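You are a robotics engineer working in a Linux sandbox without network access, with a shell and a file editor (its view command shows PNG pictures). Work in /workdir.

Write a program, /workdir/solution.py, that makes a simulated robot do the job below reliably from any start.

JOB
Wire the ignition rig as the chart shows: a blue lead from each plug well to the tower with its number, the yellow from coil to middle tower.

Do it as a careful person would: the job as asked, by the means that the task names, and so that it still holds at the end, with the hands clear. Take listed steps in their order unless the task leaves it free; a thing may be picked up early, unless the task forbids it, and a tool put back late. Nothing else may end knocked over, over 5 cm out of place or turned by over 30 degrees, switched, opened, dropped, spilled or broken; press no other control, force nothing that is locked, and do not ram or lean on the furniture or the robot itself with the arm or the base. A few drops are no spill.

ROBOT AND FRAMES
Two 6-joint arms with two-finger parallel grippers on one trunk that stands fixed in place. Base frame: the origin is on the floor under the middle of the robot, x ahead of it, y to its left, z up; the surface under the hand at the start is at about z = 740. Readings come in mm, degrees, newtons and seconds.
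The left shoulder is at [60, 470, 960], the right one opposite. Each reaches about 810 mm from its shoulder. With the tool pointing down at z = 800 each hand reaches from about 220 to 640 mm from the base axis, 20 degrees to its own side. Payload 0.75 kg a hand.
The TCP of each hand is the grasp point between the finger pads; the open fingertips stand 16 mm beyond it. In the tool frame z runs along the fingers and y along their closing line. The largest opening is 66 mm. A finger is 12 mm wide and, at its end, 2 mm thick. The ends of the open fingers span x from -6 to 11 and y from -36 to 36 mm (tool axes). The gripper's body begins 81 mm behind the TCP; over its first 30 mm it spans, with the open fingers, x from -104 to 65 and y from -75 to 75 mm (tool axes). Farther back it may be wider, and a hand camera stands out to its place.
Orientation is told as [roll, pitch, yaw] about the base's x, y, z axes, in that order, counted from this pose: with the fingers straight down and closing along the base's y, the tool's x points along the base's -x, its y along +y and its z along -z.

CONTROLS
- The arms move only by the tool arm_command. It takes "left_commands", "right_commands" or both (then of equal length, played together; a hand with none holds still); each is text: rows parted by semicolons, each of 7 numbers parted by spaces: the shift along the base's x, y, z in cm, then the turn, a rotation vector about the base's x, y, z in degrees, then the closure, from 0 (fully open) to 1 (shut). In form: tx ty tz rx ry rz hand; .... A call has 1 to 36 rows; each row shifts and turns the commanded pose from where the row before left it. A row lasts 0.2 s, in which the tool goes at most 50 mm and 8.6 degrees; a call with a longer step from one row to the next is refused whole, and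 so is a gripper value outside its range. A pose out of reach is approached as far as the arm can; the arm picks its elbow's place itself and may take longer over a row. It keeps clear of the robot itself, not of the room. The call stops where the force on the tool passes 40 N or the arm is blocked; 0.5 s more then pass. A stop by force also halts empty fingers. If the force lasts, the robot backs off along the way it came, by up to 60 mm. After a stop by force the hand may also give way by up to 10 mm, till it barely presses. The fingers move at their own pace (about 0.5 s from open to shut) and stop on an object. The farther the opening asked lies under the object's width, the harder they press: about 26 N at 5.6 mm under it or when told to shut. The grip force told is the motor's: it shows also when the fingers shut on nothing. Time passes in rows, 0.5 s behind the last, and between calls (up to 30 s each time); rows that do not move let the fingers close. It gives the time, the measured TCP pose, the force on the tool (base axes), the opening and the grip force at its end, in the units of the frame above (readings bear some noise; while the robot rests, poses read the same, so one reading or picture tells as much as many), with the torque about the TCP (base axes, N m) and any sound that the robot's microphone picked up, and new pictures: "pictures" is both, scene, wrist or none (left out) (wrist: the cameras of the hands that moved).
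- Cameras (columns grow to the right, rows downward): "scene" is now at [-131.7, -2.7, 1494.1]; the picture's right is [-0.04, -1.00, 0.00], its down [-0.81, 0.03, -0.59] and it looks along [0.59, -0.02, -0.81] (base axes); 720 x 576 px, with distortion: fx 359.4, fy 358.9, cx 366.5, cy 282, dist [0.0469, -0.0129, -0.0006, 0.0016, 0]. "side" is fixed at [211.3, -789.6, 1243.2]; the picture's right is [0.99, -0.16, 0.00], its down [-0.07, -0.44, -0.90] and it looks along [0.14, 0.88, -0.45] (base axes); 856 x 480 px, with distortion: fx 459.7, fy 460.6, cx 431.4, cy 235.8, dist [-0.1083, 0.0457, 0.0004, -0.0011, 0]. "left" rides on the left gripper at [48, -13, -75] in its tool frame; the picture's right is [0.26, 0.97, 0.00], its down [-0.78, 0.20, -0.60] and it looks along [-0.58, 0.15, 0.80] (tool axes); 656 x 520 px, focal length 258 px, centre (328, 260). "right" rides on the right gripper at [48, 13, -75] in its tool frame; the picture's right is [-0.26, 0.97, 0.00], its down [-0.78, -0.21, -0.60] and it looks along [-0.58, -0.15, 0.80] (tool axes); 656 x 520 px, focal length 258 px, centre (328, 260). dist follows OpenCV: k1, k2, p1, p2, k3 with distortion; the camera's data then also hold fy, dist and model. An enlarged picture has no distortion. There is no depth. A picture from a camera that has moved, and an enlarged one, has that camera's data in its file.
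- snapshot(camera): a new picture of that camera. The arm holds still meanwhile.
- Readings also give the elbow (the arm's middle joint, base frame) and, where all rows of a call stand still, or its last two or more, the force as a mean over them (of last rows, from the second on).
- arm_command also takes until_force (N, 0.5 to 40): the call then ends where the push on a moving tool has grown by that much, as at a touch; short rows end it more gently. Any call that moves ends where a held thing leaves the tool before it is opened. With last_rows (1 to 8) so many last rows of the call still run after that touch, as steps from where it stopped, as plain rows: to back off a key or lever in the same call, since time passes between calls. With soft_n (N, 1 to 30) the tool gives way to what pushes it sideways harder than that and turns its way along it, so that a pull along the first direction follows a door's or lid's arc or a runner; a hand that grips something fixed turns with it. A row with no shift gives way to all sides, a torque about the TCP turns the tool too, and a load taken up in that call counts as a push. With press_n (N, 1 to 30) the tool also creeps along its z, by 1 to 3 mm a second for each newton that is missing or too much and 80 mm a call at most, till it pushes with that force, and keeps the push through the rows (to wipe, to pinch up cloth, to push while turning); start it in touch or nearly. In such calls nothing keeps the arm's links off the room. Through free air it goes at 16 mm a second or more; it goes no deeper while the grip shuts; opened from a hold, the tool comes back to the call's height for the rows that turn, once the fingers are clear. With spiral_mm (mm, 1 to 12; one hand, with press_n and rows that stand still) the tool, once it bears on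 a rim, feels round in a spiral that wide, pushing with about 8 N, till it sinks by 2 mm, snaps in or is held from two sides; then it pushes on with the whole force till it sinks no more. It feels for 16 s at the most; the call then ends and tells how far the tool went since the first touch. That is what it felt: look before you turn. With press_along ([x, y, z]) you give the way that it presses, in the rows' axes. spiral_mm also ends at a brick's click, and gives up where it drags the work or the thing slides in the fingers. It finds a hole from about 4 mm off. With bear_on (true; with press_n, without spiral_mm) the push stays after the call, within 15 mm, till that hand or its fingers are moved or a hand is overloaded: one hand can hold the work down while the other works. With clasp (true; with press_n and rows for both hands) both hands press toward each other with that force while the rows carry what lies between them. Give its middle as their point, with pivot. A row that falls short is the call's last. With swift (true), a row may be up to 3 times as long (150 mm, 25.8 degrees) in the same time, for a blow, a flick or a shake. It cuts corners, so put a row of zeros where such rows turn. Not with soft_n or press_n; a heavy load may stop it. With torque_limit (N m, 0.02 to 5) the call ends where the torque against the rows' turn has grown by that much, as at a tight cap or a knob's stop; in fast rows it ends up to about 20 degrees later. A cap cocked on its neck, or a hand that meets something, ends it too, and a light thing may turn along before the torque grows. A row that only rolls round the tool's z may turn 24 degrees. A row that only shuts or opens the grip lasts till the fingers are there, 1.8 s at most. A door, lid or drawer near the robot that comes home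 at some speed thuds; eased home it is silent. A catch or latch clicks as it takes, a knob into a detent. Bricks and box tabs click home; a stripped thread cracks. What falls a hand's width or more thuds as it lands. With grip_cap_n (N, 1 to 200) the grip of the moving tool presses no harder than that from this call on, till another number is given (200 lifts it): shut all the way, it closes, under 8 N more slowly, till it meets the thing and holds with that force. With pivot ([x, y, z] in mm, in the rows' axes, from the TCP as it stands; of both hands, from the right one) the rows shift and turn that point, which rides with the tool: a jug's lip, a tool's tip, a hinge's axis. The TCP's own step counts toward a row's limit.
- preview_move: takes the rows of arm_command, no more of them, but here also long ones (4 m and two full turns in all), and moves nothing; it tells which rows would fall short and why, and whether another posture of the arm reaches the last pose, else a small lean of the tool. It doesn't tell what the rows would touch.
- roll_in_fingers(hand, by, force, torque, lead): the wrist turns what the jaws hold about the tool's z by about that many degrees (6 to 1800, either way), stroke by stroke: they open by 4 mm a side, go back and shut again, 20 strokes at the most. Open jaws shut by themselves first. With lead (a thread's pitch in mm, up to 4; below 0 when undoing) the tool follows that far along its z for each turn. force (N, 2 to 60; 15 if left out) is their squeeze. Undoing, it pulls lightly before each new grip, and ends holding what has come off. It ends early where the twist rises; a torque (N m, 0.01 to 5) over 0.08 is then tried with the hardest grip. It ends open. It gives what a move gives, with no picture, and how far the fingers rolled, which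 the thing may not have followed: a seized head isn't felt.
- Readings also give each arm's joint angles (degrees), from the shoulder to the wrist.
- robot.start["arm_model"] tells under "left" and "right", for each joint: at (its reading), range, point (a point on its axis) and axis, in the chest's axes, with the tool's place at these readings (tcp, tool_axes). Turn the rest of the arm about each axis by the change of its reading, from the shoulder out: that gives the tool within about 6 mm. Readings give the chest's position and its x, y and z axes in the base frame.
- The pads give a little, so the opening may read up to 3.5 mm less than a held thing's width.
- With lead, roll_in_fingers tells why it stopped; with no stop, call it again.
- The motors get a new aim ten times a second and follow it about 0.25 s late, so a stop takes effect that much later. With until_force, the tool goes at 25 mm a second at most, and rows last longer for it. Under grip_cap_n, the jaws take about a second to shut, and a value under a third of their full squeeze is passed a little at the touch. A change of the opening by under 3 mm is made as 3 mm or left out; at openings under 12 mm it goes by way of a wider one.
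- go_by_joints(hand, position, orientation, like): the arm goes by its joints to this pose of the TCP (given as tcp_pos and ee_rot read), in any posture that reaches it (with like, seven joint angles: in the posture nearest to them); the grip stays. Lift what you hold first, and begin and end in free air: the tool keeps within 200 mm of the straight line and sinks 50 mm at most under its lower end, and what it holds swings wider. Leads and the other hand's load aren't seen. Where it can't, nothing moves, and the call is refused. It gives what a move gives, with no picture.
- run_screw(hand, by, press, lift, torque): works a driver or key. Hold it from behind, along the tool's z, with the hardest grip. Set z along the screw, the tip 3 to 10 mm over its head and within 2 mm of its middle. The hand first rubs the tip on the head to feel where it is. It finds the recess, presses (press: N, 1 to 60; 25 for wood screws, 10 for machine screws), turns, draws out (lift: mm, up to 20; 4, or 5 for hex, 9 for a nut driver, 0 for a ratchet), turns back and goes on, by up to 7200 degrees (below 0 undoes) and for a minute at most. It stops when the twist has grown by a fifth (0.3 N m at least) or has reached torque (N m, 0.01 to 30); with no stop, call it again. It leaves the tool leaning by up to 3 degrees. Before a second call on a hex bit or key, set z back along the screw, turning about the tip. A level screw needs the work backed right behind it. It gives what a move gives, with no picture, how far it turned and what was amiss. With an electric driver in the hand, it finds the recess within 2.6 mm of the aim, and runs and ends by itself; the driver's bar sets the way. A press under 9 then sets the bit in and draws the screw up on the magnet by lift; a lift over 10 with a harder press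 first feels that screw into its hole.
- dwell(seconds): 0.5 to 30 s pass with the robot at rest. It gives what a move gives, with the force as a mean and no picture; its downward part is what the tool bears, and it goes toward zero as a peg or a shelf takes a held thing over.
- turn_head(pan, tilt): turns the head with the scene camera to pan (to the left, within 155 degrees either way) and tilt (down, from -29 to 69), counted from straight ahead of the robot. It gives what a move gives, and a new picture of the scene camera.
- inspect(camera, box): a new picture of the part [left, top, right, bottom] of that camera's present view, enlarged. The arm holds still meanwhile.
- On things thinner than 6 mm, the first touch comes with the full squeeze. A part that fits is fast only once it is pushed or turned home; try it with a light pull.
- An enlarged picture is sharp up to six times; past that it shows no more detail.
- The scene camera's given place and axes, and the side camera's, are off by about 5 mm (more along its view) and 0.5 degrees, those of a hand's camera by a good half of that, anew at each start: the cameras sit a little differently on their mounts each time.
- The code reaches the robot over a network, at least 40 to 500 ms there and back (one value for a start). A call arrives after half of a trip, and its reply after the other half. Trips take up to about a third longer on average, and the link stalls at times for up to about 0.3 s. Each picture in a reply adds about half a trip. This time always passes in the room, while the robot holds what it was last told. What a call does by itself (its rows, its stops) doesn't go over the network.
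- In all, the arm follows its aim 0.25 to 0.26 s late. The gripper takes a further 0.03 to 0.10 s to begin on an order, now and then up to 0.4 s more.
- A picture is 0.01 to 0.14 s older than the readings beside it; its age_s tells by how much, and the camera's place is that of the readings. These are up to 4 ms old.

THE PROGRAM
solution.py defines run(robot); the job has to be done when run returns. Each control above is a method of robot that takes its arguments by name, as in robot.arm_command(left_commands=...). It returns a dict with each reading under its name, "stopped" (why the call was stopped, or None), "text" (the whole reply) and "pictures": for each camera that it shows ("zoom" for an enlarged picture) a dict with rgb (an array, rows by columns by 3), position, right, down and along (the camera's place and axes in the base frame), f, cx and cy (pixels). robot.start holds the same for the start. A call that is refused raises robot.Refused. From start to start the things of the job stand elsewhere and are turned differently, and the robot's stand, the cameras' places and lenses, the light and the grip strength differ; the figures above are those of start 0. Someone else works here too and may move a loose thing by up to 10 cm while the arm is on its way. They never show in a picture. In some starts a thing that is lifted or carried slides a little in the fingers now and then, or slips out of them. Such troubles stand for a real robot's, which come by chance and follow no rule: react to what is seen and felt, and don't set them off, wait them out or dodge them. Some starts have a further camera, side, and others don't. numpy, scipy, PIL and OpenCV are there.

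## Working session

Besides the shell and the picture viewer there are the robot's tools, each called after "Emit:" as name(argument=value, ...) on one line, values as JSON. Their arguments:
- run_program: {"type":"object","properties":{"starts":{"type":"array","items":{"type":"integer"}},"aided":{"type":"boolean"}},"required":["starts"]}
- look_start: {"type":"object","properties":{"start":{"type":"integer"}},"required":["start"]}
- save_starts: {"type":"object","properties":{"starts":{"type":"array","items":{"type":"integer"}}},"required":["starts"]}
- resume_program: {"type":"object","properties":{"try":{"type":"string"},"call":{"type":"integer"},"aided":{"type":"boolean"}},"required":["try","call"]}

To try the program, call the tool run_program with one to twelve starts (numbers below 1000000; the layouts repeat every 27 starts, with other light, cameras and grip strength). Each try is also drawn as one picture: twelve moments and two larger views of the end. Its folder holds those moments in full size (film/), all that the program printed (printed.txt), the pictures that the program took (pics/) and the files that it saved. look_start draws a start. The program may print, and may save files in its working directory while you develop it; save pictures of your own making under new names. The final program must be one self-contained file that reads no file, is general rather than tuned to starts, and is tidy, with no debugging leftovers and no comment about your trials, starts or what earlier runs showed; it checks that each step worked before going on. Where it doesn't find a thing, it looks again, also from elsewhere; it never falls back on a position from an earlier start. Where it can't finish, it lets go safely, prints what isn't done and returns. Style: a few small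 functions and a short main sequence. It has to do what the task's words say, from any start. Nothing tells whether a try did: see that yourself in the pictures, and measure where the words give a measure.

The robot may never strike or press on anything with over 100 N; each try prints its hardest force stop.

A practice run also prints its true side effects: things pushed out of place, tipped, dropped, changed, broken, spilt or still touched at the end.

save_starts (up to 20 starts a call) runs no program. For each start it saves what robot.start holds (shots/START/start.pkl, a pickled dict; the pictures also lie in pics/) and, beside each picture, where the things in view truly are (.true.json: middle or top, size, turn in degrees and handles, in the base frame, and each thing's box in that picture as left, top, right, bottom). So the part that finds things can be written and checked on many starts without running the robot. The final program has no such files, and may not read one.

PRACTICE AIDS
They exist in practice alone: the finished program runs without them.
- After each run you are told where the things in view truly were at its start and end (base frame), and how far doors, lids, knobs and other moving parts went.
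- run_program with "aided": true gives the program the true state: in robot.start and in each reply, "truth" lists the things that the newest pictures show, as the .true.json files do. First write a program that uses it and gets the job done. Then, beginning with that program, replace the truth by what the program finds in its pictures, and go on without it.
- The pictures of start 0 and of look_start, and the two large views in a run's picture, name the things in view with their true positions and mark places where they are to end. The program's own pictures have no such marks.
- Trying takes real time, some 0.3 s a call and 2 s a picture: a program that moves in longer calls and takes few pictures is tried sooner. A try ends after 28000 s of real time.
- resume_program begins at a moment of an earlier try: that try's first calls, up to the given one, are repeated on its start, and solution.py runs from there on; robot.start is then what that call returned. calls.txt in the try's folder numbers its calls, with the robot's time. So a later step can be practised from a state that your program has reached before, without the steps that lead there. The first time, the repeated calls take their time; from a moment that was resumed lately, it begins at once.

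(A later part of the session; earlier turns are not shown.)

```bash
cd /workdir && wc -l src/*.py && cat src/70_job.py
```

```text
  136 src/10_head.py
  121 src/20_view.py
  310 src/30_arm.py
   61 src/40_boot.py
  220 src/50_survey.py
  315 src/60_handle.py
  324 src/70_job.py
 1487 total
# ---------------------------------------------------------------- the job

FRONT = -275.0  # here a lifted lead is clear of the loops of the plugged ones
SPAN = 328.0  # from one boot of the slack yellow lead to the other
YELLOW_REST = np.array([-110, -165, 0]), -90  # here its right boot stays clear of the lower leads
MOST_TRIES = 4  # at a boot that stays where it is
UNLINKED = 18.0  # with this much doubt, two boots are not on one cable


class Job:
    """Each step gives True once its part is done, and is tried again till then."""

    def __init__(self, robot):
        self.robot, self.snapped, self.plugged = robot, set(), set()
        self.left, self.right = self.arms = Arm(robot, "left"), Arm(robot, "right")
        self.pans = itertools.cycle((0, 12, -12))
        self.couples = []  # where the boots of each blue lead have been seen
        _JOB.append(self)  # DEBUG
        self.rests = {}  # where each hand lays its boot down if a step fails
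        self.misses, self.patience = [], 2  # where boots couldn't be taken, and how often a place is tried
        self.clearings = []  # for which towers other leads have been pulled out of the way

    def persist(self, step, times):
        for _ in range(times):
            try:
                if step():
                    self.rests = {}
                    return True
            except (Failed, self.robot.Refused) as trouble:
                print(f"Setback: {trouble}.")
                log('TROUBLE', trouble)  # DEBUG
                with contextlib.suppress(self.robot.Refused):
                    self.clear_hands()
        return False

    def clear_hands(self):
        for arm in self.arms:
            if not arm.holds():
                let_go(arm)
        self.put_down()

    def put_down(self):
        if any(arm.holds() for arm in self.arms):
            lay({arm: self.rests[arm] for arm in self.arms if arm.holds()}, self.plugged)

    def find_rig(self):
        park(*self.arms)
        self.head = Head(self.robot)
        log('head', self.head.origin, turn_of(self.head.turned), self.head.quality)  # DEBUG
        if self.head.quality < 0.3:
            self.robot.turn_head(pan=next(self.pans), tilt=52)
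            raise Failed("the rig is not to be seen")
        for arm in self.arms:
            calibrate(arm, self.head)
            rise(arm)
            park(arm)
        return True

    def survey(self, colour=None):
        """Looks over the bench, and also from above if a boot of that colour's leads is missing."""
        head = self.head
        survey = Survey(head.view.eye, self.plugged)
        platform = apparent((np.array([170, 0, 833]) - head.origin) @ head.turned, head.view.eye)
        for ys in ((-270, 190), (90, 520)):
            survey.add(head.look(grid((-305, 50), ys, [0])), (BENCH - platform) @ head.turned[0] > 0)
        for arm, y in ((self.right, -110), (self.left, 340)):
            if survey.lacks(colour):
                arm.opening = OPEN
                travel({arm: overhead(arm, (np.array([-160, y, 0]), attitude(0, -12)), 270)}, 45)
                tcp, axes = arm.pose
                shown = arm.shows((BENCH.reshape(-1, 3) + 12 * X - tcp) @ axes).reshape(BENCH.shape[:2])
                survey.add(arm.look(), shown & (BENCH[..., 0] < -90) & (np.abs(BENCH[..., 1] - y) < 260))
                park(arm)
        log('survey', dump('survey', [v for v, _ in survey.views], shown=[np.packbits(s) for _, s in survey.views], plugged=set(self.plugged), boots=[b.__dict__ for b in survey.boots]), len(survey.views), ' '.join('%s%s(%d,%d)%d' % (b.colour[0], b.kind[0], *b.place[:2], yaw_of(b.axis)) for b in survey.boots))  # DEBUG
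        return survey

    def missed(self, boot):
        return sum(np.linalg.norm(boot.place - place) < 15 for place in self.misses)

    def can_take(self, arm, boot, tilts=TILTS):
        worth_trying = boot.quality >= 0 and self.missed(boot) < self.patience
        return worth_trying and grasp_axes(arm, boot, self.plugged, tilts) is not None

    def take(self, arm, boot, tilts=TILTS):
        if boot.quality < 0 or self.missed(boot) >= MOST_TRIES:
            raise Failed("a boot can't be taken")
        self.misses.append(boot.place)
        take(arm, boot, self.plugged, tilts)
        self.misses.pop()

    def connect(self, arm, name):
        plug(arm, name)
        self.snapped.add(name)
        self.plugged.add(name)
        self.misses, self.patience = [], 2
        del self.rests[arm]

    def check(self):
        """Looks whether the boots that have snapped in are still in their sockets."""
        self.plugged = set()
        for ys in ((-150, 60), (100, 380)):
            names = [name for name in self.snapped if ys[0] < SOCKETS[name][1] < ys[1]]
            if names:
                view = self.head.look(grid((-60, 20), ys, (30, 120))).vivid()
                self.plugged.update(name for name in names if looks_plugged(view, name))
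        log('check', len(self.plugged))  # DEBUG

    def yellow_lead(self, survey):
        """The left and the right boot of the loose yellow lead."""
        boots = survey.ends("yellow", "gray")[:2] or survey.overhanging("yellow")
        if not boots:
            raise Failed("the yellow lead is not to be seen")
        return sorted(boots if len(boots) > 1 else [*boots, survey.far_end(*boots)], key=lambda boot: -boot.place[1])

    def blue_leads(self, survey, begun=()):
        """The blue leads that are loose or begun, as (black boot, gray boot), those nearest to the rig first."""
        blacks, grays = ([boot for boot in begun if boot.kind == kind] + survey.ends("blue", kind)
                         for kind in ("black", "gray"))
        doubts = np.zeros((len(blacks), len(grays)))
        for i, black in enumerate(blacks):
            for j, (doubt, _) in enumerate(survey.link(black, grays)):
                known = any(np.abs(couple - (black.place, grays[j].place)).max() < 15 for couple in self.couples)
                doubts[i, j] = min(doubt - 4 * known, UNLINKED)
        log('doubts', doubts.round(1).tolist())  # DEBUG
        leads = [(blacks[i], grays[j]) for i, j in zip(*linear_sum_assignment(doubts)) if doubts[i, j] < UNLINKED]
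        self.couples += [np.array([black.place, gray.place]) for black, gray in leads]
        if survey.lacks("blue") or len(leads) < sum(f"well {number}" not in self.plugged for number in range(1, 5)):
            paired = [boot for lead in leads for boot in lead]
            for boot in (boot for boot in blacks + grays if boot not in paired):
                end = survey.far_end(boot)
                if any(np.linalg.norm(end.place - other.place) < 32 for other in paired):
                    end.quality = -1  # the boot there is another lead's
                if end.quality == 0 or survey.surplus("blue", boot.kind) <= 0:
                    leads.append((boot, end) if boot in blacks else (end, boot))
        return sorted(leads, key=lambda lead: -lead[0].place[0] - lead[1].place[0])

    def uppermost_first(self, survey, leads):
        """The leads, with each that lies across another put before it."""
        courses, order = {lead: survey.course(*lead) for lead in leads}, list(leads)
        for a, b in itertools.combinations(leads, 2):
            ends = crossing(courses[a], courses[b]), crossing(courses[b], courses[a])
            if ends[0] is not None and ends[1] is not None and order.index(a) < order.index(b):
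                view = self.head.look(np.vstack(ends)[:, None] + grid((-20, 20), (-20, 20), [0]))
                log('crossing', dump('x', view, a=courses[a], b=courses[b]), ends[0].mean(0), sheen(view, ends[0]), sheen(view, ends[1]))  # DEBUG
                if sheen(view, ends[1]) > 1.4 * sheen(view, ends[0]):
                    order.insert(order.index(a), order.pop(order.index(b)))
        return order

    def just_laid(self, lead):
        return any(np.linalg.norm(boot.place - place) < 30 for boot in lead for place, _ in self.rests.values())

    def tug(self, arm, boot, rest, height=130.0):
        """Pulls a lead by one boot, which is lifted that high and laid down at the rest."""
        log('tug', arm.side, rest)  # DEBUG
        self.rests = {arm: rest}
        self.take(arm, boot, ANY_TILTS)
        draw_back(arm)
        lift([arm], height)
        if height > HIGH:
            guide(arm, [(*rest[0][:2], height, rest[1])])
        lay(self.rests, self.plugged)

    def fetch(self, survey, lead, tilts):
        """Lifts a lead by both its boots (left, right). If one is hard to get at or is turned back, the lead is pulled
        away from there by the other instead. False if neither can be taken."""
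        boots = dict(zip(self.arms, lead))
        handy = {arm: arm.sign * boot.axis[1] > -0.4 and self.can_take(arm, boot, tilts) for arm, boot in boots.items()}
        if all(handy.values()) and lead[0].place[1] - lead[1].place[1] > 220:
            for arm in sorted(boots, key=lambda arm: boots[arm].quality > 0):
                self.take(arm, boots[arm], tilts)
            lift(self.arms)
            return True
        for arm, other in sorted(zip(self.arms, lead[::-1]), key=lambda choice: not handy[choice[0]]):
            rest = survey.spot(-205 if other.place[0] > -140 else -85, 120 + 310 * arm.sign, 90 * arm.sign)
            if self.can_take(arm, boots[arm], ANY_TILTS) and np.linalg.norm(rest[0] - boots[arm].place) > 50:
                self.tug(arm, boots[arm], rest)
                return True
        return False

    def free_lane(self, survey, cables):
        """Where the yellow lead's right boot is to lie so that the lead, laid straight, keeps off these cables."""
        places = grid(range(-246, -49, 2), range(-190, -149, 5), [0])
        apart = np.minimum(np.abs(places[:, :1] - cables[cables[:, 1] < 230, 0]).min(1), 55)
        place = survey.roomiest(places, -90, 0.4 * apart - 0.02 * np.linalg.norm(places - YELLOW_REST[0], axis=1))
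        while place[1] < 0 and not self.left.reaches((place + (0, SPAN - 10, 130), attitude(90, 30))):
            place = place + 10 * Y
        return place

    def ready_yellow(self):
        """Lays the yellow lead so that the lower leads can be taken, and won't cover its right boot when plugged."""
        survey = self.survey("yellow")
        left, right = self.yellow_lead(survey)
        leads = self.uppermost_first(survey, self.blue_leads(survey))
        lower = np.vstack([X] + [survey.course(*lead) for lead in leads[:2]])
        log('covers', on_bench(survey.charts["yellow"], lower[None]).max(), survey.covers((left, right), lower))  # DEBUG
        if survey.covers((left, right), lower) or not self.can_take(self.right, right, ANY_TILTS):
            place = self.free_lane(survey, lower)
            self.rests = {self.left: (place + SPAN * Y, 90), self.right: (place, -90)}
            log('lane', place)  # DEBUG
            self.fetch(survey, (left, right), ANY_TILTS)
            self.put_down()
        elif right.place[1] > -130 or right.place[0] > -38 or not self.can_take(self.right, right):
            self.tug(self.right, right, survey.spot(np.clip(right.place[0], -215, -78), -165, -90))
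        else:
            return True
        return False

    def wire_next(self):
        """Works on the first lead that isn't in at both ends."""
        self.check()
        names = next((names for names in ORDER if not self.plugged.issuperset(names)), None)
        if names is None:
            return True
        begun = [seated(name) for name in names if name in self.plugged]
        if names[0] not in self.plugged and any(SOCKETS[name][2] > SOCKETS[names[0]][2] + 20 for name in self.plugged):
            raise Failed(f"{names[0]} is covered by the leads above it")
        if "coil" in names:
            self.wire_yellow(begun, next(name for name in names if name not in self.plugged))
        else:
            self.wire_blue(begun, *names)
        return False

    def wire_yellow(self, begun, name):
        arm = self.right
        if begun:
            self.rests = {arm: (np.array([-125, -262, 0]), -95)}
            self.take(arm, self.survey().far_end(*begun))
            lift([arm], 100)
        else:
            left, right = self.yellow_lead(self.survey("yellow"))
            self.rests = {arm: YELLOW_REST}
            if self.can_take(arm, right):
                self.take(arm, right)
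            elif self.can_take(arm, right, ANY_TILTS):
                self.tug(arm, right, YELLOW_REST)
                return
            elif self.can_take(arm, left):
                self.take(arm, left)
            else:
                self.patience = MOST_TRIES
                raise Failed("the yellow lead can't be taken")
            draw_out(arm)
            self.rests = {arm: (np.array([-90, 165, 58]), 90)}
        try:
            self.connect(arm, name)
        except Failed:
            if arm.holds() and not begun:
                draw_in(arm)
            raise

    def wire_blue(self, begun, tower, well):
        survey = self.survey("blue")
        leads = [lead for lead in self.blue_leads(survey, begun) if set(begun) <= set(lead)]
        leads = sorted(self.uppermost_first(survey, leads), key=lambda lead: not self.just_laid(lead))
        if begun or self.clearings.count(tower) > 2 or not self.make_room(survey, leads, tower, well):
            self.fetch_blue(survey, leads, begun)
        if self.right.holds() and self.left.holds():
            self.carry(SOCKETS[tower])
        if self.right.holds():
            self.connect(self.right, tower)
        if self.left.holds():
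            self.rests = {self.left: survey.spot(-160, SOCKETS[tower][1] + 375, 90)}
            self.connect(self.left, well)

    def fetch_blue(self, survey, leads, begun):
        """Lifts the loose boots of the first lead that allows it, or else moves a lead to where it may."""
        for black, gray in leads:
            lane = np.clip((black.place[0] + gray.place[0]) / 2, -215, -190 if self.plugged else -85)
            self.rests = {self.left: survey.spot(lane, 395, 90), self.right: survey.spot(lane, -85, -90)}
            if begun:
                arm, boot = (self.left, black) if gray in begun else (self.right, gray)
                self.take(arm, boot)
                lift([arm])
            if begun or self.fetch(survey, (black, gray), TILTS):
                return
        for arm, boot in (choice for lead in leads for choice in zip(self.arms, lead)):
            if self.can_take(arm, boot, ANY_TILTS):
                self.pull_free(survey, arm, boot)
                return
        self.patience = MOST_TRIES
        raise Failed("no blue lead can be taken")

    def make_room(self, survey, leads, tower, well):
        """Pulls a blue lead whose boot lies under a loop, or will when its turn comes. False if there is no need."""
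        coming = self.plugged.union((tower, well), ("tower middle", "coil") if tower == "tower 4" else ())
        for lead in leads:
            for arm, boot, other in zip(self.arms, lead, lead[::-1]):
                caught = under_loop(other, self.plugged)
                due = caught or (lead != leads[0] and under_loop(boot, coming))
                if due and not under_loop(boot, self.plugged) and self.can_take(arm, boot, ANY_TILTS):
                    self.clearings.append(tower)
                    if caught:
                        self.pull_free(survey, arm, boot)
                    else:
                        lane = np.clip(boot.place[0], -215, -85)
                        self.tug(arm, boot, survey.spot(lane, 120 + 280 * arm.sign, 90 * arm.sign))
                    self.rests = {}
                    return True
        return False

    def pull_free(self, survey, arm, boot):
        """Lifts one boot of a blue lead so high that the other comes away from where it can't be taken."""
        self.tug(arm, boot, survey.spot(-210, 120 + 310 * arm.sign, 90 * arm.sign), HANG)

    def carry(self, tower):
        """Brings the blue lead in the hands before the rig, around and over the leads that are in."""
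        if self.plugged:
            middle = np.mean([arm.pose[0][1] for arm in self.arms])
            travel({arm: arm.holding(np.array([FRONT, middle + 230 * arm.sign, HIGH]), 90 * arm.sign)
                    for arm in self.arms}, 20)
        travel({self.right: self.right.holding(np.array([-90, tower[1] - 20, HIGH]), 0),
                self.left: self.left.holding(np.array([-90, tower[1] + 340, HIGH]), 25)}, 20)


def run(robot):
    job = Job(robot)
    if job.persist(job.find_rig, times=6):
        job.persist(job.ready_yellow, times=5)
        job.persist(job.wire_next, times=30)
    job.survey("blue")  # DEBUG
    missing = [name for name in SOCKETS if name not in job.plugged]
    print("Not plugged: " + ", ".join(missing) if missing else "All five leads are plugged in.")
```

```bash
cd /workdir && cat src/60_handle.py
```

```text
# ---------------------------------------------------------------- taking, laying and plugging a boot

HIGH = 175.0  # the hands travel at this height
HANG = 380.0  # held at this height, the yellow lead hangs free
LOWERING = [(-100, 10, 340, 90), (-90, 40, 260, 90), (-85, 80, 180, 90)]  # lays its free end out to the right
TILTS = (20, 12, 28)  # of the fingers toward the tip of a boot that is to be plugged
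ANY_TILTS = (*TILTS, 0, 40, -12, -24)  # for a boot that is only to be moved
LEANS = range(-35, 36, 5)
RIG_BOXES = [((0, 90, 0), (200, 390, 132)), ((0, -37, 0), (200, 37, 117)), ((18, -60, 0), (200, 60, 139)),
             ((0, -132, 0), (200, -108, 76)), ((20, -150, 0), (200, -90, 94)), ((0, -190, -9), (200, 400, 2))]
FINGER = np.array([(-1, 1, 16), (9, 1, 16), (-5, 19, -10), (12, 19, -10), (-11, 42, -45), (16, 42, -45)])
PALM = np.vstack([grid((-20, 0, 20), (-75, 75), (-81, -111)), grid((-104, -75, -45, 70), (-30, 0, 30), [-81])])


def hand_points(opening):
    finger = FINGER + opening / 2 * Y
    return np.vstack([finger, finger * (1, -1, 1), PALM])


def clearance(pose, plugged):
    """How far the half open hand stays from the rig and the boots in it."""
    boxes = np.array(RIG_BOXES + [(SOCKETS[name] - (55, 10, 200), SOCKETS[name] + 10) for name in plugged], float)
    points = (pose[0] + hand_points(28) @ pose[1].T)[:, None]
    return np.maximum(boxes[:, 0] - points, points - boxes[:, 1]).max(2).min()


def straddle(boot, axes, opening, above):
    """The pose at which the fingers are on both sides of a lying boot, their lowest corner that far above the bench."""
    lowest = ((hand_points(opening) - (3, 0, 16)) @ axes[2]).min()
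    depth = min((boot.radius - above + lowest) / -axes[2, 2], 8)
    return boot.place - axes @ (3, 0, 16 - depth), axes


def grasp_axes(arm, boot, plugged, tilts=TILTS):
    """The most upright way of holding the hand at the boot that is in reach and clear of the rig and the robot."""
    options = []
    for tilt, lean in itertools.product(tilts, LEANS):
        pose = straddle(boot, attitude(yaw_of(boot.axis), tilt + boot.tilt(), lean), 20, 0)
        gap = clearance(pose, plugged)
        if gap > 3:
            options.append((abs(lean) * (1 + abs(tilt) / 25) + abs(tilt - 20) / 2 + 3 * max(0, 10 - gap), pose))
    for margin, (_, (tcp, axes)) in itertools.product((8, 3), sorted(options, key=lambda option: option[0])):
        far = (arm.turned @ tcp + arm.origin)[0] + (PALM @ axes[0]).min() > 200
        in_reach = arm.reaches((tcp, axes)) and arm.reaches((tcp + 45 * Z, axes))
        if in_reach and (far or arm.allows((tcp - margin * (X + Z), axes))):
            return axes
    return None


def overhead(arm, pose, height=HIGH):
    """The pose raised to that height; as far as the reach asks, it leans less and is drawn toward the shoulder."""
    tcp, axes = np.r_[pose[0][:2], height], pose[1]
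    inward = unit((arm.pivots[1] - arm.origin) @ arm.turned - tcp) * (1, 1, 0)
    upright = np.degrees(np.cross(axes[:, 1], unit(axes[:, 1] * (1, 1, 0))))
    choices = sorted(grid(range(0, 120, 15), (0, 0.5, 1)), key=lambda choice: choice @ (1, 40))
    poses = [(tcp + drawn * inward, turn(share * upright) @ axes) for drawn, share in choices]
    return next(filter(arm.reaches, poses), poses[0])


def rise(*arms):
    move({arm: (arm.pose[0] + 15 * Z - 30 * arm.pose[1][:, 2], arm.pose[1]) for arm in arms}, 15)
    move({arm: overhead(arm, arm.pose, max(HIGH, arm.pose[0][2])) for arm in arms})


def let_go(*arms):
    for arm in arms:
        arm.opening, arm.held = 27.0, None
    drive({arm: arm.aim for arm in arms})
    rise(*arms)
    park(*arms)


def look_closely(arm, boot):
    """The boot as the hand's camera sees it, on the bench or propped up, and whether a blue cable lies on it."""
    plain = arm.look(boot.surroundings(30))
    view = plain.vivid()
    propped = [(Boot(boot.kind, boot.place + up * (Z - 0.6 * X), heading(yaw_of(boot.axis), pitch)), 2)
               for up, pitch in grid((8, 20), (-22, 0, 22))]
    for guesses, least in (([(boot, 1), (boot, 2), (boot, 2.5)], 0.22), (propped, 0.31)):
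        fits = [guess.fitted(view, wide * np.array([3, 3, 2, 3, 4]), 5 * wide) for guess, wide in guesses]
        seen = max((fit.fitted(view, [2, 1, 2, 4, 2], 2) for fit in fits), key=lambda fit: fit.quality)
        log('take', dump('take', plain, b=seen.__dict__, b0=boot.__dict__), arm.side, seen.kind, seen.place, 'off', seen.place - boot.place, 'yaw %.0f pitch %.0f' % (yaw_of(seen.axis), seen.tilt()), 'q', seen.quality, arm.pose[1][:, 2].round(2).tolist())  # DEBUG
        if seen.quality > least:
            r, _, b = cv2.split(plain.sample(plain.rgb, np.linspace(seen.place, seen.tip + 5 * seen.axis)[None]))
            return seen, (b > 1.5 * r + 12).any()
    raise Failed("a boot doesn't lie where it seemed to")


def descend(arm, boot, axes):
    """Lowers the fingers over a lying boot. Gives how far they have stopped short."""
    tcp = straddle(boot, axes, arm.opening, 1.5)[0]
    travel({arm: (tcp + 26 * Z, axes)})
    arm.glide((tcp, axes), -Z, 14 * Z)
    log('short', arm.pose[0] - tcp)  # DEBUG
    return arm.pose[0][2] - tcp[2]


def reach_around(arm, boot, plugged, tilts):
    """Sets the fingers on both sides of a lying boot, after a close look at it. Gives what that look has shown."""
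    axes, arm.opening = grasp_axes(arm, boot, plugged, tilts), 2 * boot.radius + 10
    if axes is None:
        raise Failed("a boot lies out of reach")
    hover = straddle(boot, axes, arm.opening, 0)[0] + 42 * np.cross(boot.axis, axes[:, 1]), axes
    travel({arm: overhead(arm, hover)}, 45)
    travel({arm: (hover[0] + 20 * Z, axes)})
    travel({arm: hover})
    seen, laden = look_closely(arm, boot)
    axes = grasp_axes(arm, seen, plugged, tilts)
    if axes is None:
        raise Failed("a boot lies out of reach")
    if descend(arm, seen, axes) > 9:
        arm.opening = 2 * seen.radius + 2  # closer fingers wedge a neighbouring boot aside
        descend(arm, seen, axes)
    return seen, laden, axes


def take(arm, boot, plugged, tilts=TILTS):
    """Grips a boot where it lies. A cable on its tip, which would ride along, is first pushed off with the fingers."""
    seen, laden, axes = reach_around(arm, boot, plugged, tilts)
    way = heading(yaw_of(seen.axis))
    beyond = arm.pose[0] + (seen.reach + 5) * way + 2 * Z, axes
    log('laden', laden, arm.reaches(beyond), arm.joints_for(beyond))  # DEBUG
    if laden and not under_loop(seen, plugged) and arm.reaches(beyond) and clearance(beyond, plugged) > 3:
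        arm.glide(beyond, way, 14 * Z)
        travel({arm: (beyond[0] - 15 * way + 40 * Z, axes)}, 15)
        seen, _, axes = reach_around(arm, boot, plugged, tilts)
    arm.grip(2 * seen.radius + 1)
    arm.glide(straddle(seen, axes, 16, 1), -Z, 14 * Z)
    tcp, axes = arm.pose
    arm.grip(0)
    log('held', (seen.place - tcp) @ axes, arm.gap)  # DEBUG
    if not 7 < arm.gap < 2 * seen.radius - 2:
        raise Failed("the fingers have missed a boot")
    arm.held = Boot(seen.kind, (seen.place - tcp) @ axes * (1, 0, 1), seen.axis @ axes * (1, 0, 1))
    if arm.held.place[2] > 17.5:
        raise Failed("the fingers hold a boot by its top only")


def draw_back(arm):
    """Draws the taken boot out from under whatever lies on its tip."""
    tcp, axes = arm.pose
    travel({arm: (tcp - 22 * axes @ arm.held.axis + 7 * Z, axes)}, 10)


def lift(arms, height=130.0):
    """Lifts the boots that the hands have taken, with their cable slack and clear of the boots in the rig."""
    boots = {arm: arm.held.moved(*arm.pose) for arm in arms}
    poses = {arm: (arm.pose[0] - 12 * boot.axis - max(0, boot.rear[0] + 75) * X + 45 * Z, arm.pose[1])
             for arm, boot in boots.items()}
    travel(poses, 15)
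    travel({arm: overhead(arm, pose, height) for arm, pose in poses.items()}, 20)


def guide(arm, waypoints):
    """Carries the held boot through the (x, y, z, yaw)."""
    for *place, yaw in waypoints:
        travel({arm: overhead(arm, arm.holding(np.array(place), yaw), place[2])}, 20)


def draw_out(arm):
    """Pulls the yellow lead out from under the others and up till it hangs free, turns it round, and lowers it before
    the middle tower so that its free end comes to lie at the bench's right edge."""
    boot = arm.held.moved(*arm.pose)
    x, y, yaw = min(boot.place[0], -70), boot.place[1], yaw_of(boot.axis)
    up = [(x, -215, 70, -90), (x - 20, -225, HANG, -90)] if yaw < -40 else [(x, y, 130, yaw), (-130, y, HANG, yaw)]
    across = [(-130, -120, HANG, 0)] if yaw < 0 else []
    guide(arm, up + across + LOWERING + [(-80, 70, 120, 90), (-77, 20, 110, 45)])


def draw_in(arm):
    """Lifts the yellow lead's free end steeply back onto the bench; dragged, its boot would catch on the edge."""
    guide(arm, [(-75, -15, 150, 0), (-100, -130, 280, 0), (-120, -120, HANG, 0)] + LOWERING)


def lying(arm, place, yaw, plugged):
    """The pose that holds the boot just above that place of the bench."""
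    boot = Boot(arm.held.kind, place + (arm.held.radius + 4) * Z, heading(yaw))
    for tilts in ([arm.held.tilt()], TILTS):
        axes = grasp_axes(arm, boot, plugged, tilts)
        if axes is not None:
            return boot.place - axes @ arm.held.place, axes
    return arm.holding(boot.place + 15 * Z, yaw)


def lay(places, plugged):
    """Lays the held boots down, each at its (place, yaw) or where the way there is barred, and lets go."""
    poses = {arm: lying(arm, *place, plugged) for arm, place in places.items()}
    if not move({arm: overhead(arm, pose, 130) for arm, pose in poses.items()}, 20):
        boots = {arm: arm.held.moved(*arm.pose) for arm in places if arm.holds()}
        poses = {arm: lying(arm, np.minimum(boot.place, (-85, 430, 0)), yaw_of(boot.axis), plugged)
                 for arm, boot in boots.items()}
    for height in (25, 8, 0):
        if not poses or not move({arm: (tcp + height * Z, axes) for arm, (tcp, axes) in poses.items()}, 20):
            break
    let_go(*places)


def sight(arm, name):
    """Looks between the fingers: notes how the boot sits in them, and gives the place of the socket if it is seen."""
    mouth = SOCKETS[name]
    view = arm.look(np.vstack([*arm.held.moved(*arm.pose).surroundings(14), mouth - 25 * Z]))
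    view.edges(1)
    near, squash = view.within(arm.pose), min(1, (arm.gap + 2.5) / (2 * arm.held.radius))
    guesses = [Boot(arm.held.kind, arm.held.place, heading(180, tilt)) for tilt in (-15, -3, 9, 21, 33)] + [arm.held]
    fits = [guess.fitted(near, [4, 0.5, 2.5, 4, 1], 6, arm.shows, squash) for guess in guesses]
    held = max(fits, key=lambda fit: fit.quality).fitted(near, [1.5, 0.5, 1.5, 3, 1], 2, arm.shows, squash)
    tcp, axes = arm.pose
    points, tangents = outline([socket_solid(name)], view.eye, 0.8, [held.moved(tcp, axes).solid])
    shown = arm.shows((points - tcp) @ axes)

    def score(shifts, blur):
        return (view.match(points + shifts[:, None], tangents, blur) * shown).sum(1) / (shown.sum() + 1)

    shift, quality = search(score, np.zeros(3), [0.8, 2.5, 2.5], np.geomspace(6, 1, 12), 200)
    log('sight', dump('sight', view, h=held.__dict__, pose=arm.pose, pts=points[shown] + shift, gap=arm.gap, name=name, h0=arm.held.__dict__), name, 'held', held.place, 'tilt %.0f' % np.degrees(np.arcsin(held.axis[2])), 'dtip', held.tip - arm.held.tip, held.quality, 'socket', shift, quality, 'gap', arm.gap)  # DEBUG
    arm.held = held
    return mouth + shift if quality > 0.07 else None


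def facing(arm, tip):
    """The pose that points the held boot into the rig with its tip at that place, as upright as the reach allows."""
    home = tip * (0, 1, 1) - (GRIP - 15) * X
    leans = -arm.sign * np.arange(0, 41, 4)
    lean = next((lean for lean in leans if arm.reaches(arm.holding(home, 0, lean))), leans[-1])
    axes = arm.holding(tip, 0, lean)[1]
    return tip - axes @ arm.held.tip, axes


def line_up(arm, name):
    """Brings the held boot in line with the socket, just short of it. Gives the socket's place."""
    for limit in (1.8, 1.8, 3, 5):
        tcp, axes = facing(arm, SOCKETS[name])
        travel({arm: (tcp - 42 * X, axes)}, 20)
        travel({arm: (tcp - 27 * X, axes)})
        arm.glide((tcp - 10 * X, axes), X, arm.held.tip)
        arm.grip(0)
        mouth = sight(arm, name)
        if not arm.holds() or arm.held.quality < 0.2 or not (-9 < arm.held.place[0] < 14 and 7 < arm.held.tilt() < 38):
            raise Failed("a boot sits badly in the fingers")
        boot = arm.held.moved(*arm.pose)
        facing_it = mouth is not None and np.linalg.norm((boot.tip - mouth)[1:]) < 7
        if facing_it and boot.axis[0] > np.cos(np.radians(limit)):
            return mouth
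    raise Failed(f"a boot won't line up with {name}")


def enter(arm, mouth):
    """Sets the tip of the held boot into the mouth. Gives how the joints lag on that way when they bear nothing."""
    tip, axes = arm.held.tip, arm.pose[1]
    arm.glide((mouth - 2 * X - axes @ tip, axes), X, tip)
    lag = arm.lag
    arm.glide((mouth + 5 * X - axes @ tip, axes), X, tip)
    return lag


def push_home(arm, mouth, lag):
    """Pushes the entered boot along the socket, harder where it sticks, till it snaps in, and then once more."""
    force, axes = 8, arm.pose[1]
    for _ in range(45):
        before = arm.held.moved(*arm.pose)
        place = before.place + (mouth - before.place) * (0, 0.5, 0.5)
        stopped = not arm.press((place - axes @ arm.held.place, axes), lag, force)
        tip = arm.held.moved(*arm.pose).tip
        log('  push', force, tip - mouth, (arm.held.moved(*arm.pose).place - mouth)[1:], turn_of(arm.pose[1] @ axes.T), arm.force)  # DEBUG
        if "snap" in arm.heard:
            arm.press((arm.pose[0] + X, axes), lag, min(force, 17))
            log('SNAP', force, tip - mouth, arm.held.moved(*arm.pose).tip - mouth)  # DEBUG
            return True
        astray = np.linalg.norm((tip - mouth)[1:]) > 6 or tip[0] - mouth[0] > arm.held.reach - GRIP + 5
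        on_rim = force > 10 and tip[0] - mouth[0] < 3.5
        if astray or on_rim or force > 31 or (stopped and force < 17):
            break
        if stopped:
            force -= 9
        elif tip[0] - before.tip[0] < 0.8:
            force += 3 if force < 20 else 1
    log('NOSNAP', force, tip - mouth)  # DEBUG
    return False


def withdraw(arm, mouth, lag):
    """Pulls the held boot straight out of the socket's mouth. False if it stays in."""
    force, axes, lag = 0, arm.pose[1], lag - 2 * arm.friction()
    for _ in range(30):
        before = arm.held.moved(*arm.pose)
        stopped = not arm.press((before.place - 2 * X - axes @ arm.held.place, axes), lag, -force)
        tip = arm.held.moved(*arm.pose).tip
        log('  pull', force, tip - mouth)  # DEBUG
        if tip[0] < mouth[0] + 1:
            drive({arm: arm.joints + lag})
            return True
        force = force / 2 if stopped else min(force + 3 * (before.tip[0] - tip[0] < 0.8), 28)
    return False


def plug(arm, name):
    """Plugs the held boot into the socket and lets go of it."""
    travel({arm: overhead(arm, facing(arm, SOCKETS[name] - 42 * X), SOCKETS[name][2] + 70)}, 20)
    for offset in (0 * Z, 0 * Z, 1.4 * Z, -1.4 * Z, 1.4 * Y, -1.4 * Y):
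        mouth = line_up(arm, name) + offset
        lag = enter(arm, mouth)
        home = push_home(arm, mouth, lag)
        if home or not withdraw(arm, mouth, lag):
            break
    else:
        travel({arm: facing(arm, SOCKETS[name] - 42 * X)}, 20)
        raise Failed(f"a boot won't go into {name}")
    home = home or push_home(arm, mouth, lag)
    drive({arm: arm.joints + lag - arm.friction()})
    arm.slack = np.zeros(6)
    let_go(arm)
    if not home:
        raise Failed(f"a boot sticks part way in {name}")
```

```bash
cd /workdir && cat src/50_survey.py && cat src/10_head.py
```

```text
# ---------------------------------------------------------------- finding the leads

BENCH = np.stack(np.meshgrid(np.arange(-330, 70, 2.0), np.arange(-310, 560, 2.0), [6.0], indexing="ij"), -1)[:, :, 0]
LENGTHS = {"blue": 450.0, "yellow": 288.0}
EDGE = -220.0  # to the right of this, a boot tips over the bench's edge


def colours(view, shown):
    """For each place of the bench, how far (0 to 1) it looks blue, yellow, black and gray, judged against the wood."""
    logs = view.sample(np.log(cv2.GaussianBlur(view.rgb, (0, 0), 0.8) + 12), BENCH)
    shown = shown & (view.sample(np.ones_like(view.rgb[..., 0]), BENCH) > 0.99)
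    wood = logs[shown & (BENCH[..., 0] < -20)]
    wood = wood[wood[:, 0] > wood[:, 2] + 0.1]
    wood = np.median(wood, 0) if len(wood) else np.log([210, 180, 140])
    (r, g, b), glare = cv2.split(logs), np.log(252.5 + 12)
    warmth = max(wood[0] - wood[2], 0.35 if wood[0] > glare else 0.25)

    def ramp(values, low, high):
        return np.float32(np.clip((values - low) / (high - low), 0, 1) * shown)

    blue, warm, bright = ramp(b - r, 0.25, 0.55), (r - b) / warmth, b - wood[2]
    return {"blue": blue, "yellow": ramp(2 * g - b - r - wood @ (-1, 2, -1), 0.2, 0.45),
            "black": (ramp(warm, 0.9, 0.55) - blue) * ramp(bright, -0.35, -0.6),
            "gray": (ramp(warm, 0.7, 0.4) - blue) * ramp(bright, -0.7, -0.45) * ramp(r - glare, 0, -0.02)}


def on_bench(chart, points):
    """Reads a chart of the bench at the points."""
    where = ((points[..., 1::-1] - BENCH[0, 0, 1::-1]) / 2).astype(np.float32)
    return cv2.remap(chart, where, None, cv2.INTER_LINEAR)


def likeness(charts, cable, kind, yaw):
    """For each place of the bench, how much it looks like a boot of that heading with its cable behind it."""
    offsets = 2 * grid(range(-26, 27), range(-26, 27), [0]).reshape(53, 53, 3)
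    along, across = offsets @ heading(yaw) - GRIP, np.abs(offsets @ heading(yaw + 90))
    body = np.uint8(across < np.interp(along, *SHAPES[kind].T, left=0, right=0) * (kind == "black" or along < 0))
    around = cv2.dilate(body, np.ones((7, 7))) - cv2.dilate(body, np.ones((3, 3)))
    behind = (-64 < along) & (along < -45) & (across < 2)
    body, around, behind = (cv2.filter2D(chart, -1, np.float32(patch / patch.sum()))
                            for chart, patch in ((charts[kind], body), (charts[kind], around), (cable, behind)))
    return (body - around) * behind


def apparent(point, eye):
    """Where on the bench a point above it seems to lie."""
    return eye + (point - eye) * (eye[2] - BENCH[0, 0, 2]) / (eye[2] - point[2])


def find_boots(view, charts, plugged):
    cable = cv2.morphologyEx(np.maximum(charts["blue"], charts["yellow"]), cv2.MORPH_TOPHAT, np.ones((11, 11)))
    cable = cv2.dilate(cable, np.ones((3, 3)))
    choices = list(itertools.product(("black", "gray"), range(0, 360, 8)))
    scores = np.array([likeness(charts, cable, *choice) for choice in choices])
    scores *= (BENCH[..., 0] < -8) & (BENCH[..., 1] > EDGE - 16)
    for name in plugged:
        scores *= np.linalg.norm(BENCH - apparent(seated(name).place, view.eye), axis=-1) > 20
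    found, view = [], view.vivid()
    while scores.max() > 0.3 and len(found) < 16:
        choice, i, j = np.unravel_index(scores.argmax(), scores.shape)
        kind, yaw = choices[choice]
        place = BENCH[i, j] + 3 * unit(view.eye - BENCH[i, j])
        boot = Boot(kind, place, heading(yaw)).fitted(view, [2, 1.5, 0.3, 2, 4], 2)
        boot.edge = boot.quality  # DEBUG
        boot.quality += scores.max() * (boot.quality > 0.09)
        behind = (boot.rear - np.arange(2, 16)[:, None] * boot.axis)[None]
        boot.colour = max(LENGTHS, key=lambda colour: on_bench(charts[colour], behind).mean())
        found.append(boot)
        alike = np.array([heading(other) @ boot.axis > 0 for _, other in choices])
        scores[alike] *= np.linalg.norm(BENCH - BENCH[i, j], axis=-1) > 15
    return found


def follow_cable(chart, boot, eye):
    """Smooth courses of a cable's length from the boot along the charted colour, and what speaks against each."""
    count = int(LENGTHS[boot.colour] / 12)
    step = (LENGTHS[boot.colour] - boot.rear[2] ** 2 / 450) / count
    bends = np.array([-30, -20, -12, -6, 0, 6, 12, 20, 30])
    courses, yaws, costs = boot.rear[None, None], yaw_of(-boot.axis)[None], np.zeros(1)
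    for aloft in np.interp(np.arange(count) * step, [30, 200], [1, 0]):
        parents = np.repeat(np.arange(len(yaws)), len(bends))
        yaws, costs = (yaws[:, None] + bends).ravel(), (costs[:, None] + (bends / 30) ** 2).ravel()
        points = courses[parents, -1:] + heading(yaws)[:, None] * step * np.array([[1 / 3], [2 / 3], [1]])
        costs = costs + 1 - on_bench(chart, points + aloft * (apparent(boot.rear, eye) - boot.rear)).mean(1)
        order = np.argsort(costs)
        cells = np.round(points[order, -1, :2] / 3) @ (1, 1e3) + np.round(yaws[order] / 12) * 1e6
        keep = order[np.sort(np.unique(cells, return_index=True)[1])[:1500]]
        courses, yaws, costs = np.hstack([courses[parents[keep]], points[keep, -1:]]), yaws[keep], costs[keep]
    return courses, costs


def crossing(course, other):
    """The points of a course just before and after it crosses the other, or None if it doesn't."""
    shifts = (course[:, None] - other) * (1, 1, 0)
    nearest = np.linalg.norm(shifts, axis=-1).argmin(1)
    shifts = shifts[np.arange(len(course)), nearest]
    gaps, sides = np.linalg.norm(shifts, axis=1), np.cross(shifts, np.gradient(other, axis=0)[nearest])[:, 2]
    apart = [0, *np.flatnonzero(gaps > 14), len(course) - 1]
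    for a, b in itertools.pairwise(apart):
        if gaps[a:b + 1].min() < 5 and (sides[a] * sides[b] < 0 or gaps[[a, b]].min() < 7):
            return course[[a, b]] * (1, 1, 0) + 7 * Z
    return None


def sheen(view, ends):
    """How bright blue cable stays on its way between two points. One that lies over it cuts it with a dark flank."""
    r, _, b = cv2.split(cv2.GaussianBlur(view.rgb, (0, 0), 0.8))
    spots = view.pixels(ends[:, None] + grid(range(-4, 5), range(-3, 4), [0])).astype(np.float32)
    for level in range(252, 0, -4):
        _, parts = cv2.connectedComponents(np.uint8((b > level) & (b > 1.3 * r)))
        if np.intersect1d(*cv2.remap(np.float32(parts), spots, None, cv2.INTER_NEAREST)).any():
            return level
    return 0


def boot_beyond(end, way, kind, colour):
    """The boot at the end of a cable that runs that way. Past the bench's right edge it hangs down."""
    yaw = yaw_of(way)
    x, y, _ = end - (GRIP + SHAPES[kind][0, 0]) * heading(yaw)
    over = max(0, EDGE - y)
    return Boot(kind, (x, y, 8 - over ** 2 / 160), heading(yaw, -0.4 * over), colour=colour)


def loop_gap(places, plugged):
    """How far places of the bench lie outside the loops of the leads that have both ends in these sockets."""
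    gap = np.inf
    for a, b in (map(seated, names) for names in ORDER if plugged.issuperset(names)):
        radius = abs(a.rear[1] - b.rear[1]) / 2
        shift = places - (a.rear + b.rear - (LENGTHS[a.colour] - np.pi * radius) * X) / 2
        gap = np.minimum(gap, np.hypot(np.minimum(shift[..., 0], 0), shift[..., 1]) - radius)
    return gap


def under_loop(boot, plugged):
    """Whether fingers at the boot would catch one of those loops."""
    return loop_gap(boot.place, plugged) < 18


class Survey:
    """What lies on the bench, as the views show it."""

    def __init__(self, eye, plugged):
        self.eye, self.plugged, self.charts, self.boots = eye, plugged, {}, []

    def add(self, view, shown):
        charts = colours(view, shown)
        self.charts = {name: np.maximum(chart, self.charts.get(name, 0)) for name, chart in charts.items()}
        found, self.boots = self.boots + find_boots(view, charts, self.plugged), []
        for boot in sorted(found, key=lambda boot: -boot.quality):
            if boot.quality > 0.62 and not any(boot.overlaps(other) for other in self.boots):
                self.boots.append(boot)
        for boot in self.ends("yellow", "gray") if self.surplus("yellow", "gray") > 0 else ():
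            twins = [Boot(boot.kind, boot.place, boot.axis, colour=colour) for colour in LENGTHS]
            boot.colour = min(twins, key=lambda twin: self.courses(twin)[1].min() / LENGTHS[twin.colour]).colour
        self.__dict__.setdefault('views', []).append((view, shown))  # DEBUG

    def ends(self, colour, kind):
        return [boot for boot in self.boots if (boot.colour, boot.kind) == (colour, kind)]

    def surplus(self, colour, kind):
        """How many more such boots have been found than there must be loose."""
        loose = [seated(name) for name in SOCKETS if name not in self.plugged]
        return len(self.ends(colour, kind)) - sum((boot.colour, boot.kind) == (colour, kind) for boot in loose)

    def lacks(self, colour):
        return min(self.surplus(colour, "black"), self.surplus(colour, "gray")) < 0

    def courses(self, boot):
        anything = np.max(list(self.charts.values()), 0)
        return follow_cable(np.maximum(self.charts[boot.colour], 0.5 * anything), boot, self.eye)

    def link(self, boot, others):
        """For each of the other boots: what speaks against its being on this one's cable, and that cable's course."""
        courses, costs = self.courses(boot)
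        ways = unit(courses[:, -1] - courses[:, -2])
        doubts = [costs + np.linalg.norm((courses[:, -1] - other.rear)[:, :2], axis=1) / 5 + 4 * (1 - ways @ other.axis)
                  for other in others]
        return [(doubt.min(), courses[doubt.argmin()]) for doubt in doubts]

    def course(self, boot, other):
        """Points along the cable between two boots, about 3 mm apart."""
        rough = self.link(boot, [other])[0][1]
        return np.vstack([np.linspace(a, b, 4, endpoint=False) for a, b in itertools.pairwise(rough)])

    def covers(self, boots, course):
        """Whether the yellow lead, which ends in these boots, lies on top of a blue cable's course."""
        blue, yellow = (on_bench(self.charts[colour], course[None])[0] for colour in ("blue", "yellow"))
        at_boot = np.any([inside(course, boot.solid) for boot in boots], 0)
        return ((yellow > 0.7) | (at_boot & (blue < 0.3))).any()

    def far_end(self, boot):
        """The boot that must lie at the other end of this one's cable."""
        courses, costs = self.courses(boot)
        course = courses[costs.argmin()]
        kind = "black" if (boot.colour, boot.kind) == ("blue", "gray") else "gray"
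        return boot_beyond(course[-1], course[-1] - course[-4], kind, boot.colour)

    def overhanging(self, colour):
        """The boot, if any, at the end of a cable that runs over the bench's right edge."""
        _, parts, sizes, _ = cv2.connectedComponentsWithStats(np.uint8(self.charts[colour] > 0.5))
        cable = BENCH[(parts > 0) & (sizes[parts, cv2.CC_STAT_AREA] > 80) & (BENCH[..., 1] < EDGE + 15)]
        if len(cable) < 12:
            return []
        end = cable[cable[:, 1] < cable[:, 1].min() + 3].mean(0)
        return [boot_beyond(end, end - cable.mean(0), "gray", colour)]

    def roomiest(self, places, yaw, merits, ample=16):
        """Of the places, the one that best adds free bench for a boot and the fingers to its merit."""
        free = 2 * cv2.distanceTransform(np.uint8(sum(self.charts.values()) < 0.6), cv2.DIST_L2, 5)
        spots = places[:, None] + np.array([-22, -7, 7, 20, 33])[:, None] * heading(yaw)
        return places[np.argmax(np.minimum((on_bench(free, spots) - [-4, 6, 6, 0, -4]).min(1), ample) + merits)]

    def spot(self, x, y, yaw):
        """A free place for a boot near (x, y) and away from the loops, with its heading."""
        shifts = grid(range(-36, 37, 2), range(-4, 5, 4), [0])
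        places = shifts + (x, y, 0)
        merits = np.minimum(loop_gap(places, self.plugged), 40) - 0.05 * np.linalg.norm(shifts, axis=1)
        return self.roomiest(places, yaw, merits, 22), yaw


"""Wires the ignition rig: four blue leads from the plug wells to their towers, the yellow one from the coil.

All places are in the rig's frame (mm): the origin is on the bench under the mouth of the middle tower,
x points into the rig, y to the left and z up. The cameras and the arms are calibrated against the rig.
"""
import contextlib
import copy
import itertools

import cv2
import numpy as np
from scipy.optimize import least_squares, linear_sum_assignment
from scipy.spatial.transform import Rotation

X, Y, Z = np.eye(3)
RANDOM = np.random.default_rng(0)

# The mouths of the sockets, numbered as on the chart.
SOCKETS = {name: np.array([0.0, y, z]) for name, (y, z) in {
    "well 1": (345, 64), "well 2": (275, 64), "well 3": (205, 64), "well 4": (135, 64),
    "tower 1": (26, 106), "tower 2": (26, 54), "tower 3": (-26, 106), "tower 4": (-26, 54),
    "tower middle": (0, 80), "coil": (-120, 64)}.items()}

# The sockets of each lead. The lower towers come first, as the chart asks.
ORDER = [("tower 2", "well 2"), ("tower 4", "well 4"), ("tower middle", "coil"),
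         ("tower 1", "well 1"), ("tower 3", "well 3")]

# Round parts as (place along the axis, radius), from a socket's mouth or a boot's shoulder.
SHAPES = {name: np.array(profile, float) for name, profile in {
    "well": [(0, 7.5), (0, 17), (5, 17)],
    "tower": [(0, 4.75), (0, 5.4), (0, 8.2), (1.2, 9.3), (18.5, 9.3)],
    "coil": [(0, 4.75), (0, 5.4), (0, 7.6), (1.5, 9.2), (22, 9.3)],
    "cap": [(18.5, 57.3), (60, 57.5)],
    "can": [(22, 25.2), (32, 25.2), (33, 27.5), (115.5, 27.5)],
    "black": [(-44, 4.3), (-36, 5), (-32, 9.5), (-1, 9.5), (0, 6.75), (23, 6.75), (26, 4.75)],
    "gray": [(-44, 4.3), (-36, 5), (-32, 8.5), (-1, 8.5), (0, 4), (12, 4), (15, 2)]}.items()}

# The trim strips of the rig's head and two edges of its plate; edges of an open finger in the tool's frame.
RIG_EDGES = [((4.2, 103, 111), (4.2, 377, 111)), ((4.2, 103, 39.7), (4.2, 377, 39.7)),
             ((0.5, -190, 3), (0.5, 400, 3)), ((0, -190, 7), (120, -190, 7))]
FINGER_EDGES = np.array([((12.2, 52, -10), (8.9, 33.8, 16)), ((7.8, 33, 16), (-1, 33, 16)),
                         ((-1, 33, 16), (-9.8, 33, -35))])


# ---------------------------------------------------------------- geometry

def unit(v):
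    return v / (np.linalg.norm(v, axis=-1, keepdims=True) + 1e-12)


def turn(degrees):
    """The rotation matrix of a rotation vector."""
    return Rotation.from_rotvec(degrees, degrees=True).as_matrix()


def turn_of(matrix):
    return Rotation.from_matrix(matrix).as_rotvec(degrees=True)


def heading(yaw, pitch=0.0):
    yaw, pitch = np.broadcast_arrays(np.radians(yaw), np.radians(pitch))
    return np.stack([np.cos(yaw) * np.cos(pitch), np.sin(yaw) * np.cos(pitch), np.sin(pitch)], -1)


def yaw_of(v):
    return np.degrees(np.arctan2(v[..., 1], v[..., 0]))


def grid(*ranges):
    return np.array(list(itertools.product(*ranges)), float)


def inside(points, solid):
    """Which points lie in a round solid (profile, origin, axis)."""
    profile, origin, axis = solid
    along = (points - origin) @ axis
    radius = np.linalg.norm(points - origin - along[..., None] * axis, axis=-1)
    return radius < np.interp(along, *profile.T, left=0, right=0) - 0.15


def hidden(points, eye, solids):
    rays = points[:, None] + unit(eye - points)[:, None] * np.geomspace(1, 80, 30)[:, None]
    return np.any([inside(rays, solid).any(1) for solid in solids], 0)


def outline(solids, eye, spacing=2.0, before=()):
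    """Points and tangents of the rims and flanks of round solids, as far as the eye sees them."""
    points, tangents = [], []
    for profile, origin, axis in solids:
        side = unit(np.cross(axis, eye - origin))
        front = np.cross(side, axis)
        for along, radius in profile:
            angle = np.linspace(0, 2 * np.pi, int(min(6.3 * radius, 130) / spacing), endpoint=False)[:, None]
            points.append(origin + along * axis + radius * (np.cos(angle) * front + np.sin(angle) * side))
            tangents.append(np.cos(angle) * side - np.sin(angle) * front)
        for (s0, r0), (s1, r1) in zip(profile, profile[1:]):
            slope = (r1 - r0) / max(s1 - s0, 1e-6)
            cos = (r0 + slope * ((eye - origin) @ axis - s0)) / ((eye - origin) @ front)
            for sign in (-1, 1) if abs(cos) < 1 else ():
                out = cos * front + sign * np.sqrt(1 - cos ** 2) * side
                along = np.arange(s0 + spacing / 2, s1, spacing)[:, None]
                points.append(origin + along * axis + (r0 + slope * (along - s0)) * out)
                tangents.append(np.tile(axis + slope * out, (len(along), 1)))
    points, tangents = np.vstack(points), np.vstack(tangents)
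    seen = ~hidden(points, eye, (*solids, *before))
    return points[seen], tangents[seen]


def socket_solid(name):
    return SHAPES[name.split()[0]], SOCKETS[name], X


def straight_edges(lines, spacing):
    runs = [np.linspace(a, b, int(np.linalg.norm(b - a) / spacing) + 2)[1:-1] for a, b in np.array(lines, float)]
    return np.vstack(runs), np.vstack([0 * run + unit(run[1] - run[0]) for run in runs])


def rig_outline(eye):
    solids = [socket_solid(name) for name in SOCKETS]
    solids += [(SHAPES["cap"], SOCKETS["tower middle"], X), (SHAPES["can"], SOCKETS["coil"], X)]
    return [np.vstack(part) for part in zip(outline(solids, eye, 4.0), straight_edges(RIG_EDGES, 12))]


def search(score, start, spread, blurs, count=400):
    """Climbs score(candidates, blur) with a shrinking cloud of candidates, from coarse to fine."""
    start, spread = np.array(start, float), np.array(spread, float)
    cloud = RANDOM.normal(size=(6 * count, len(start)))
    for blur in blurs:
        values = score(start + cloud * spread, blur) - 0.002 * (cloud ** 2).sum(1)
        elite = cloud[np.argsort(-values)[:count // 8]]
        a, b, c = elite[RANDOM.integers(len(elite), size=(3, count))]
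        cloud = np.vstack([elite, a + (b - c) * RANDOM.uniform(0.1, 0.8, (count, 1))])
    best = start + elite[0] * spread
    return best, score(best[None], blurs[-1])[0]
```

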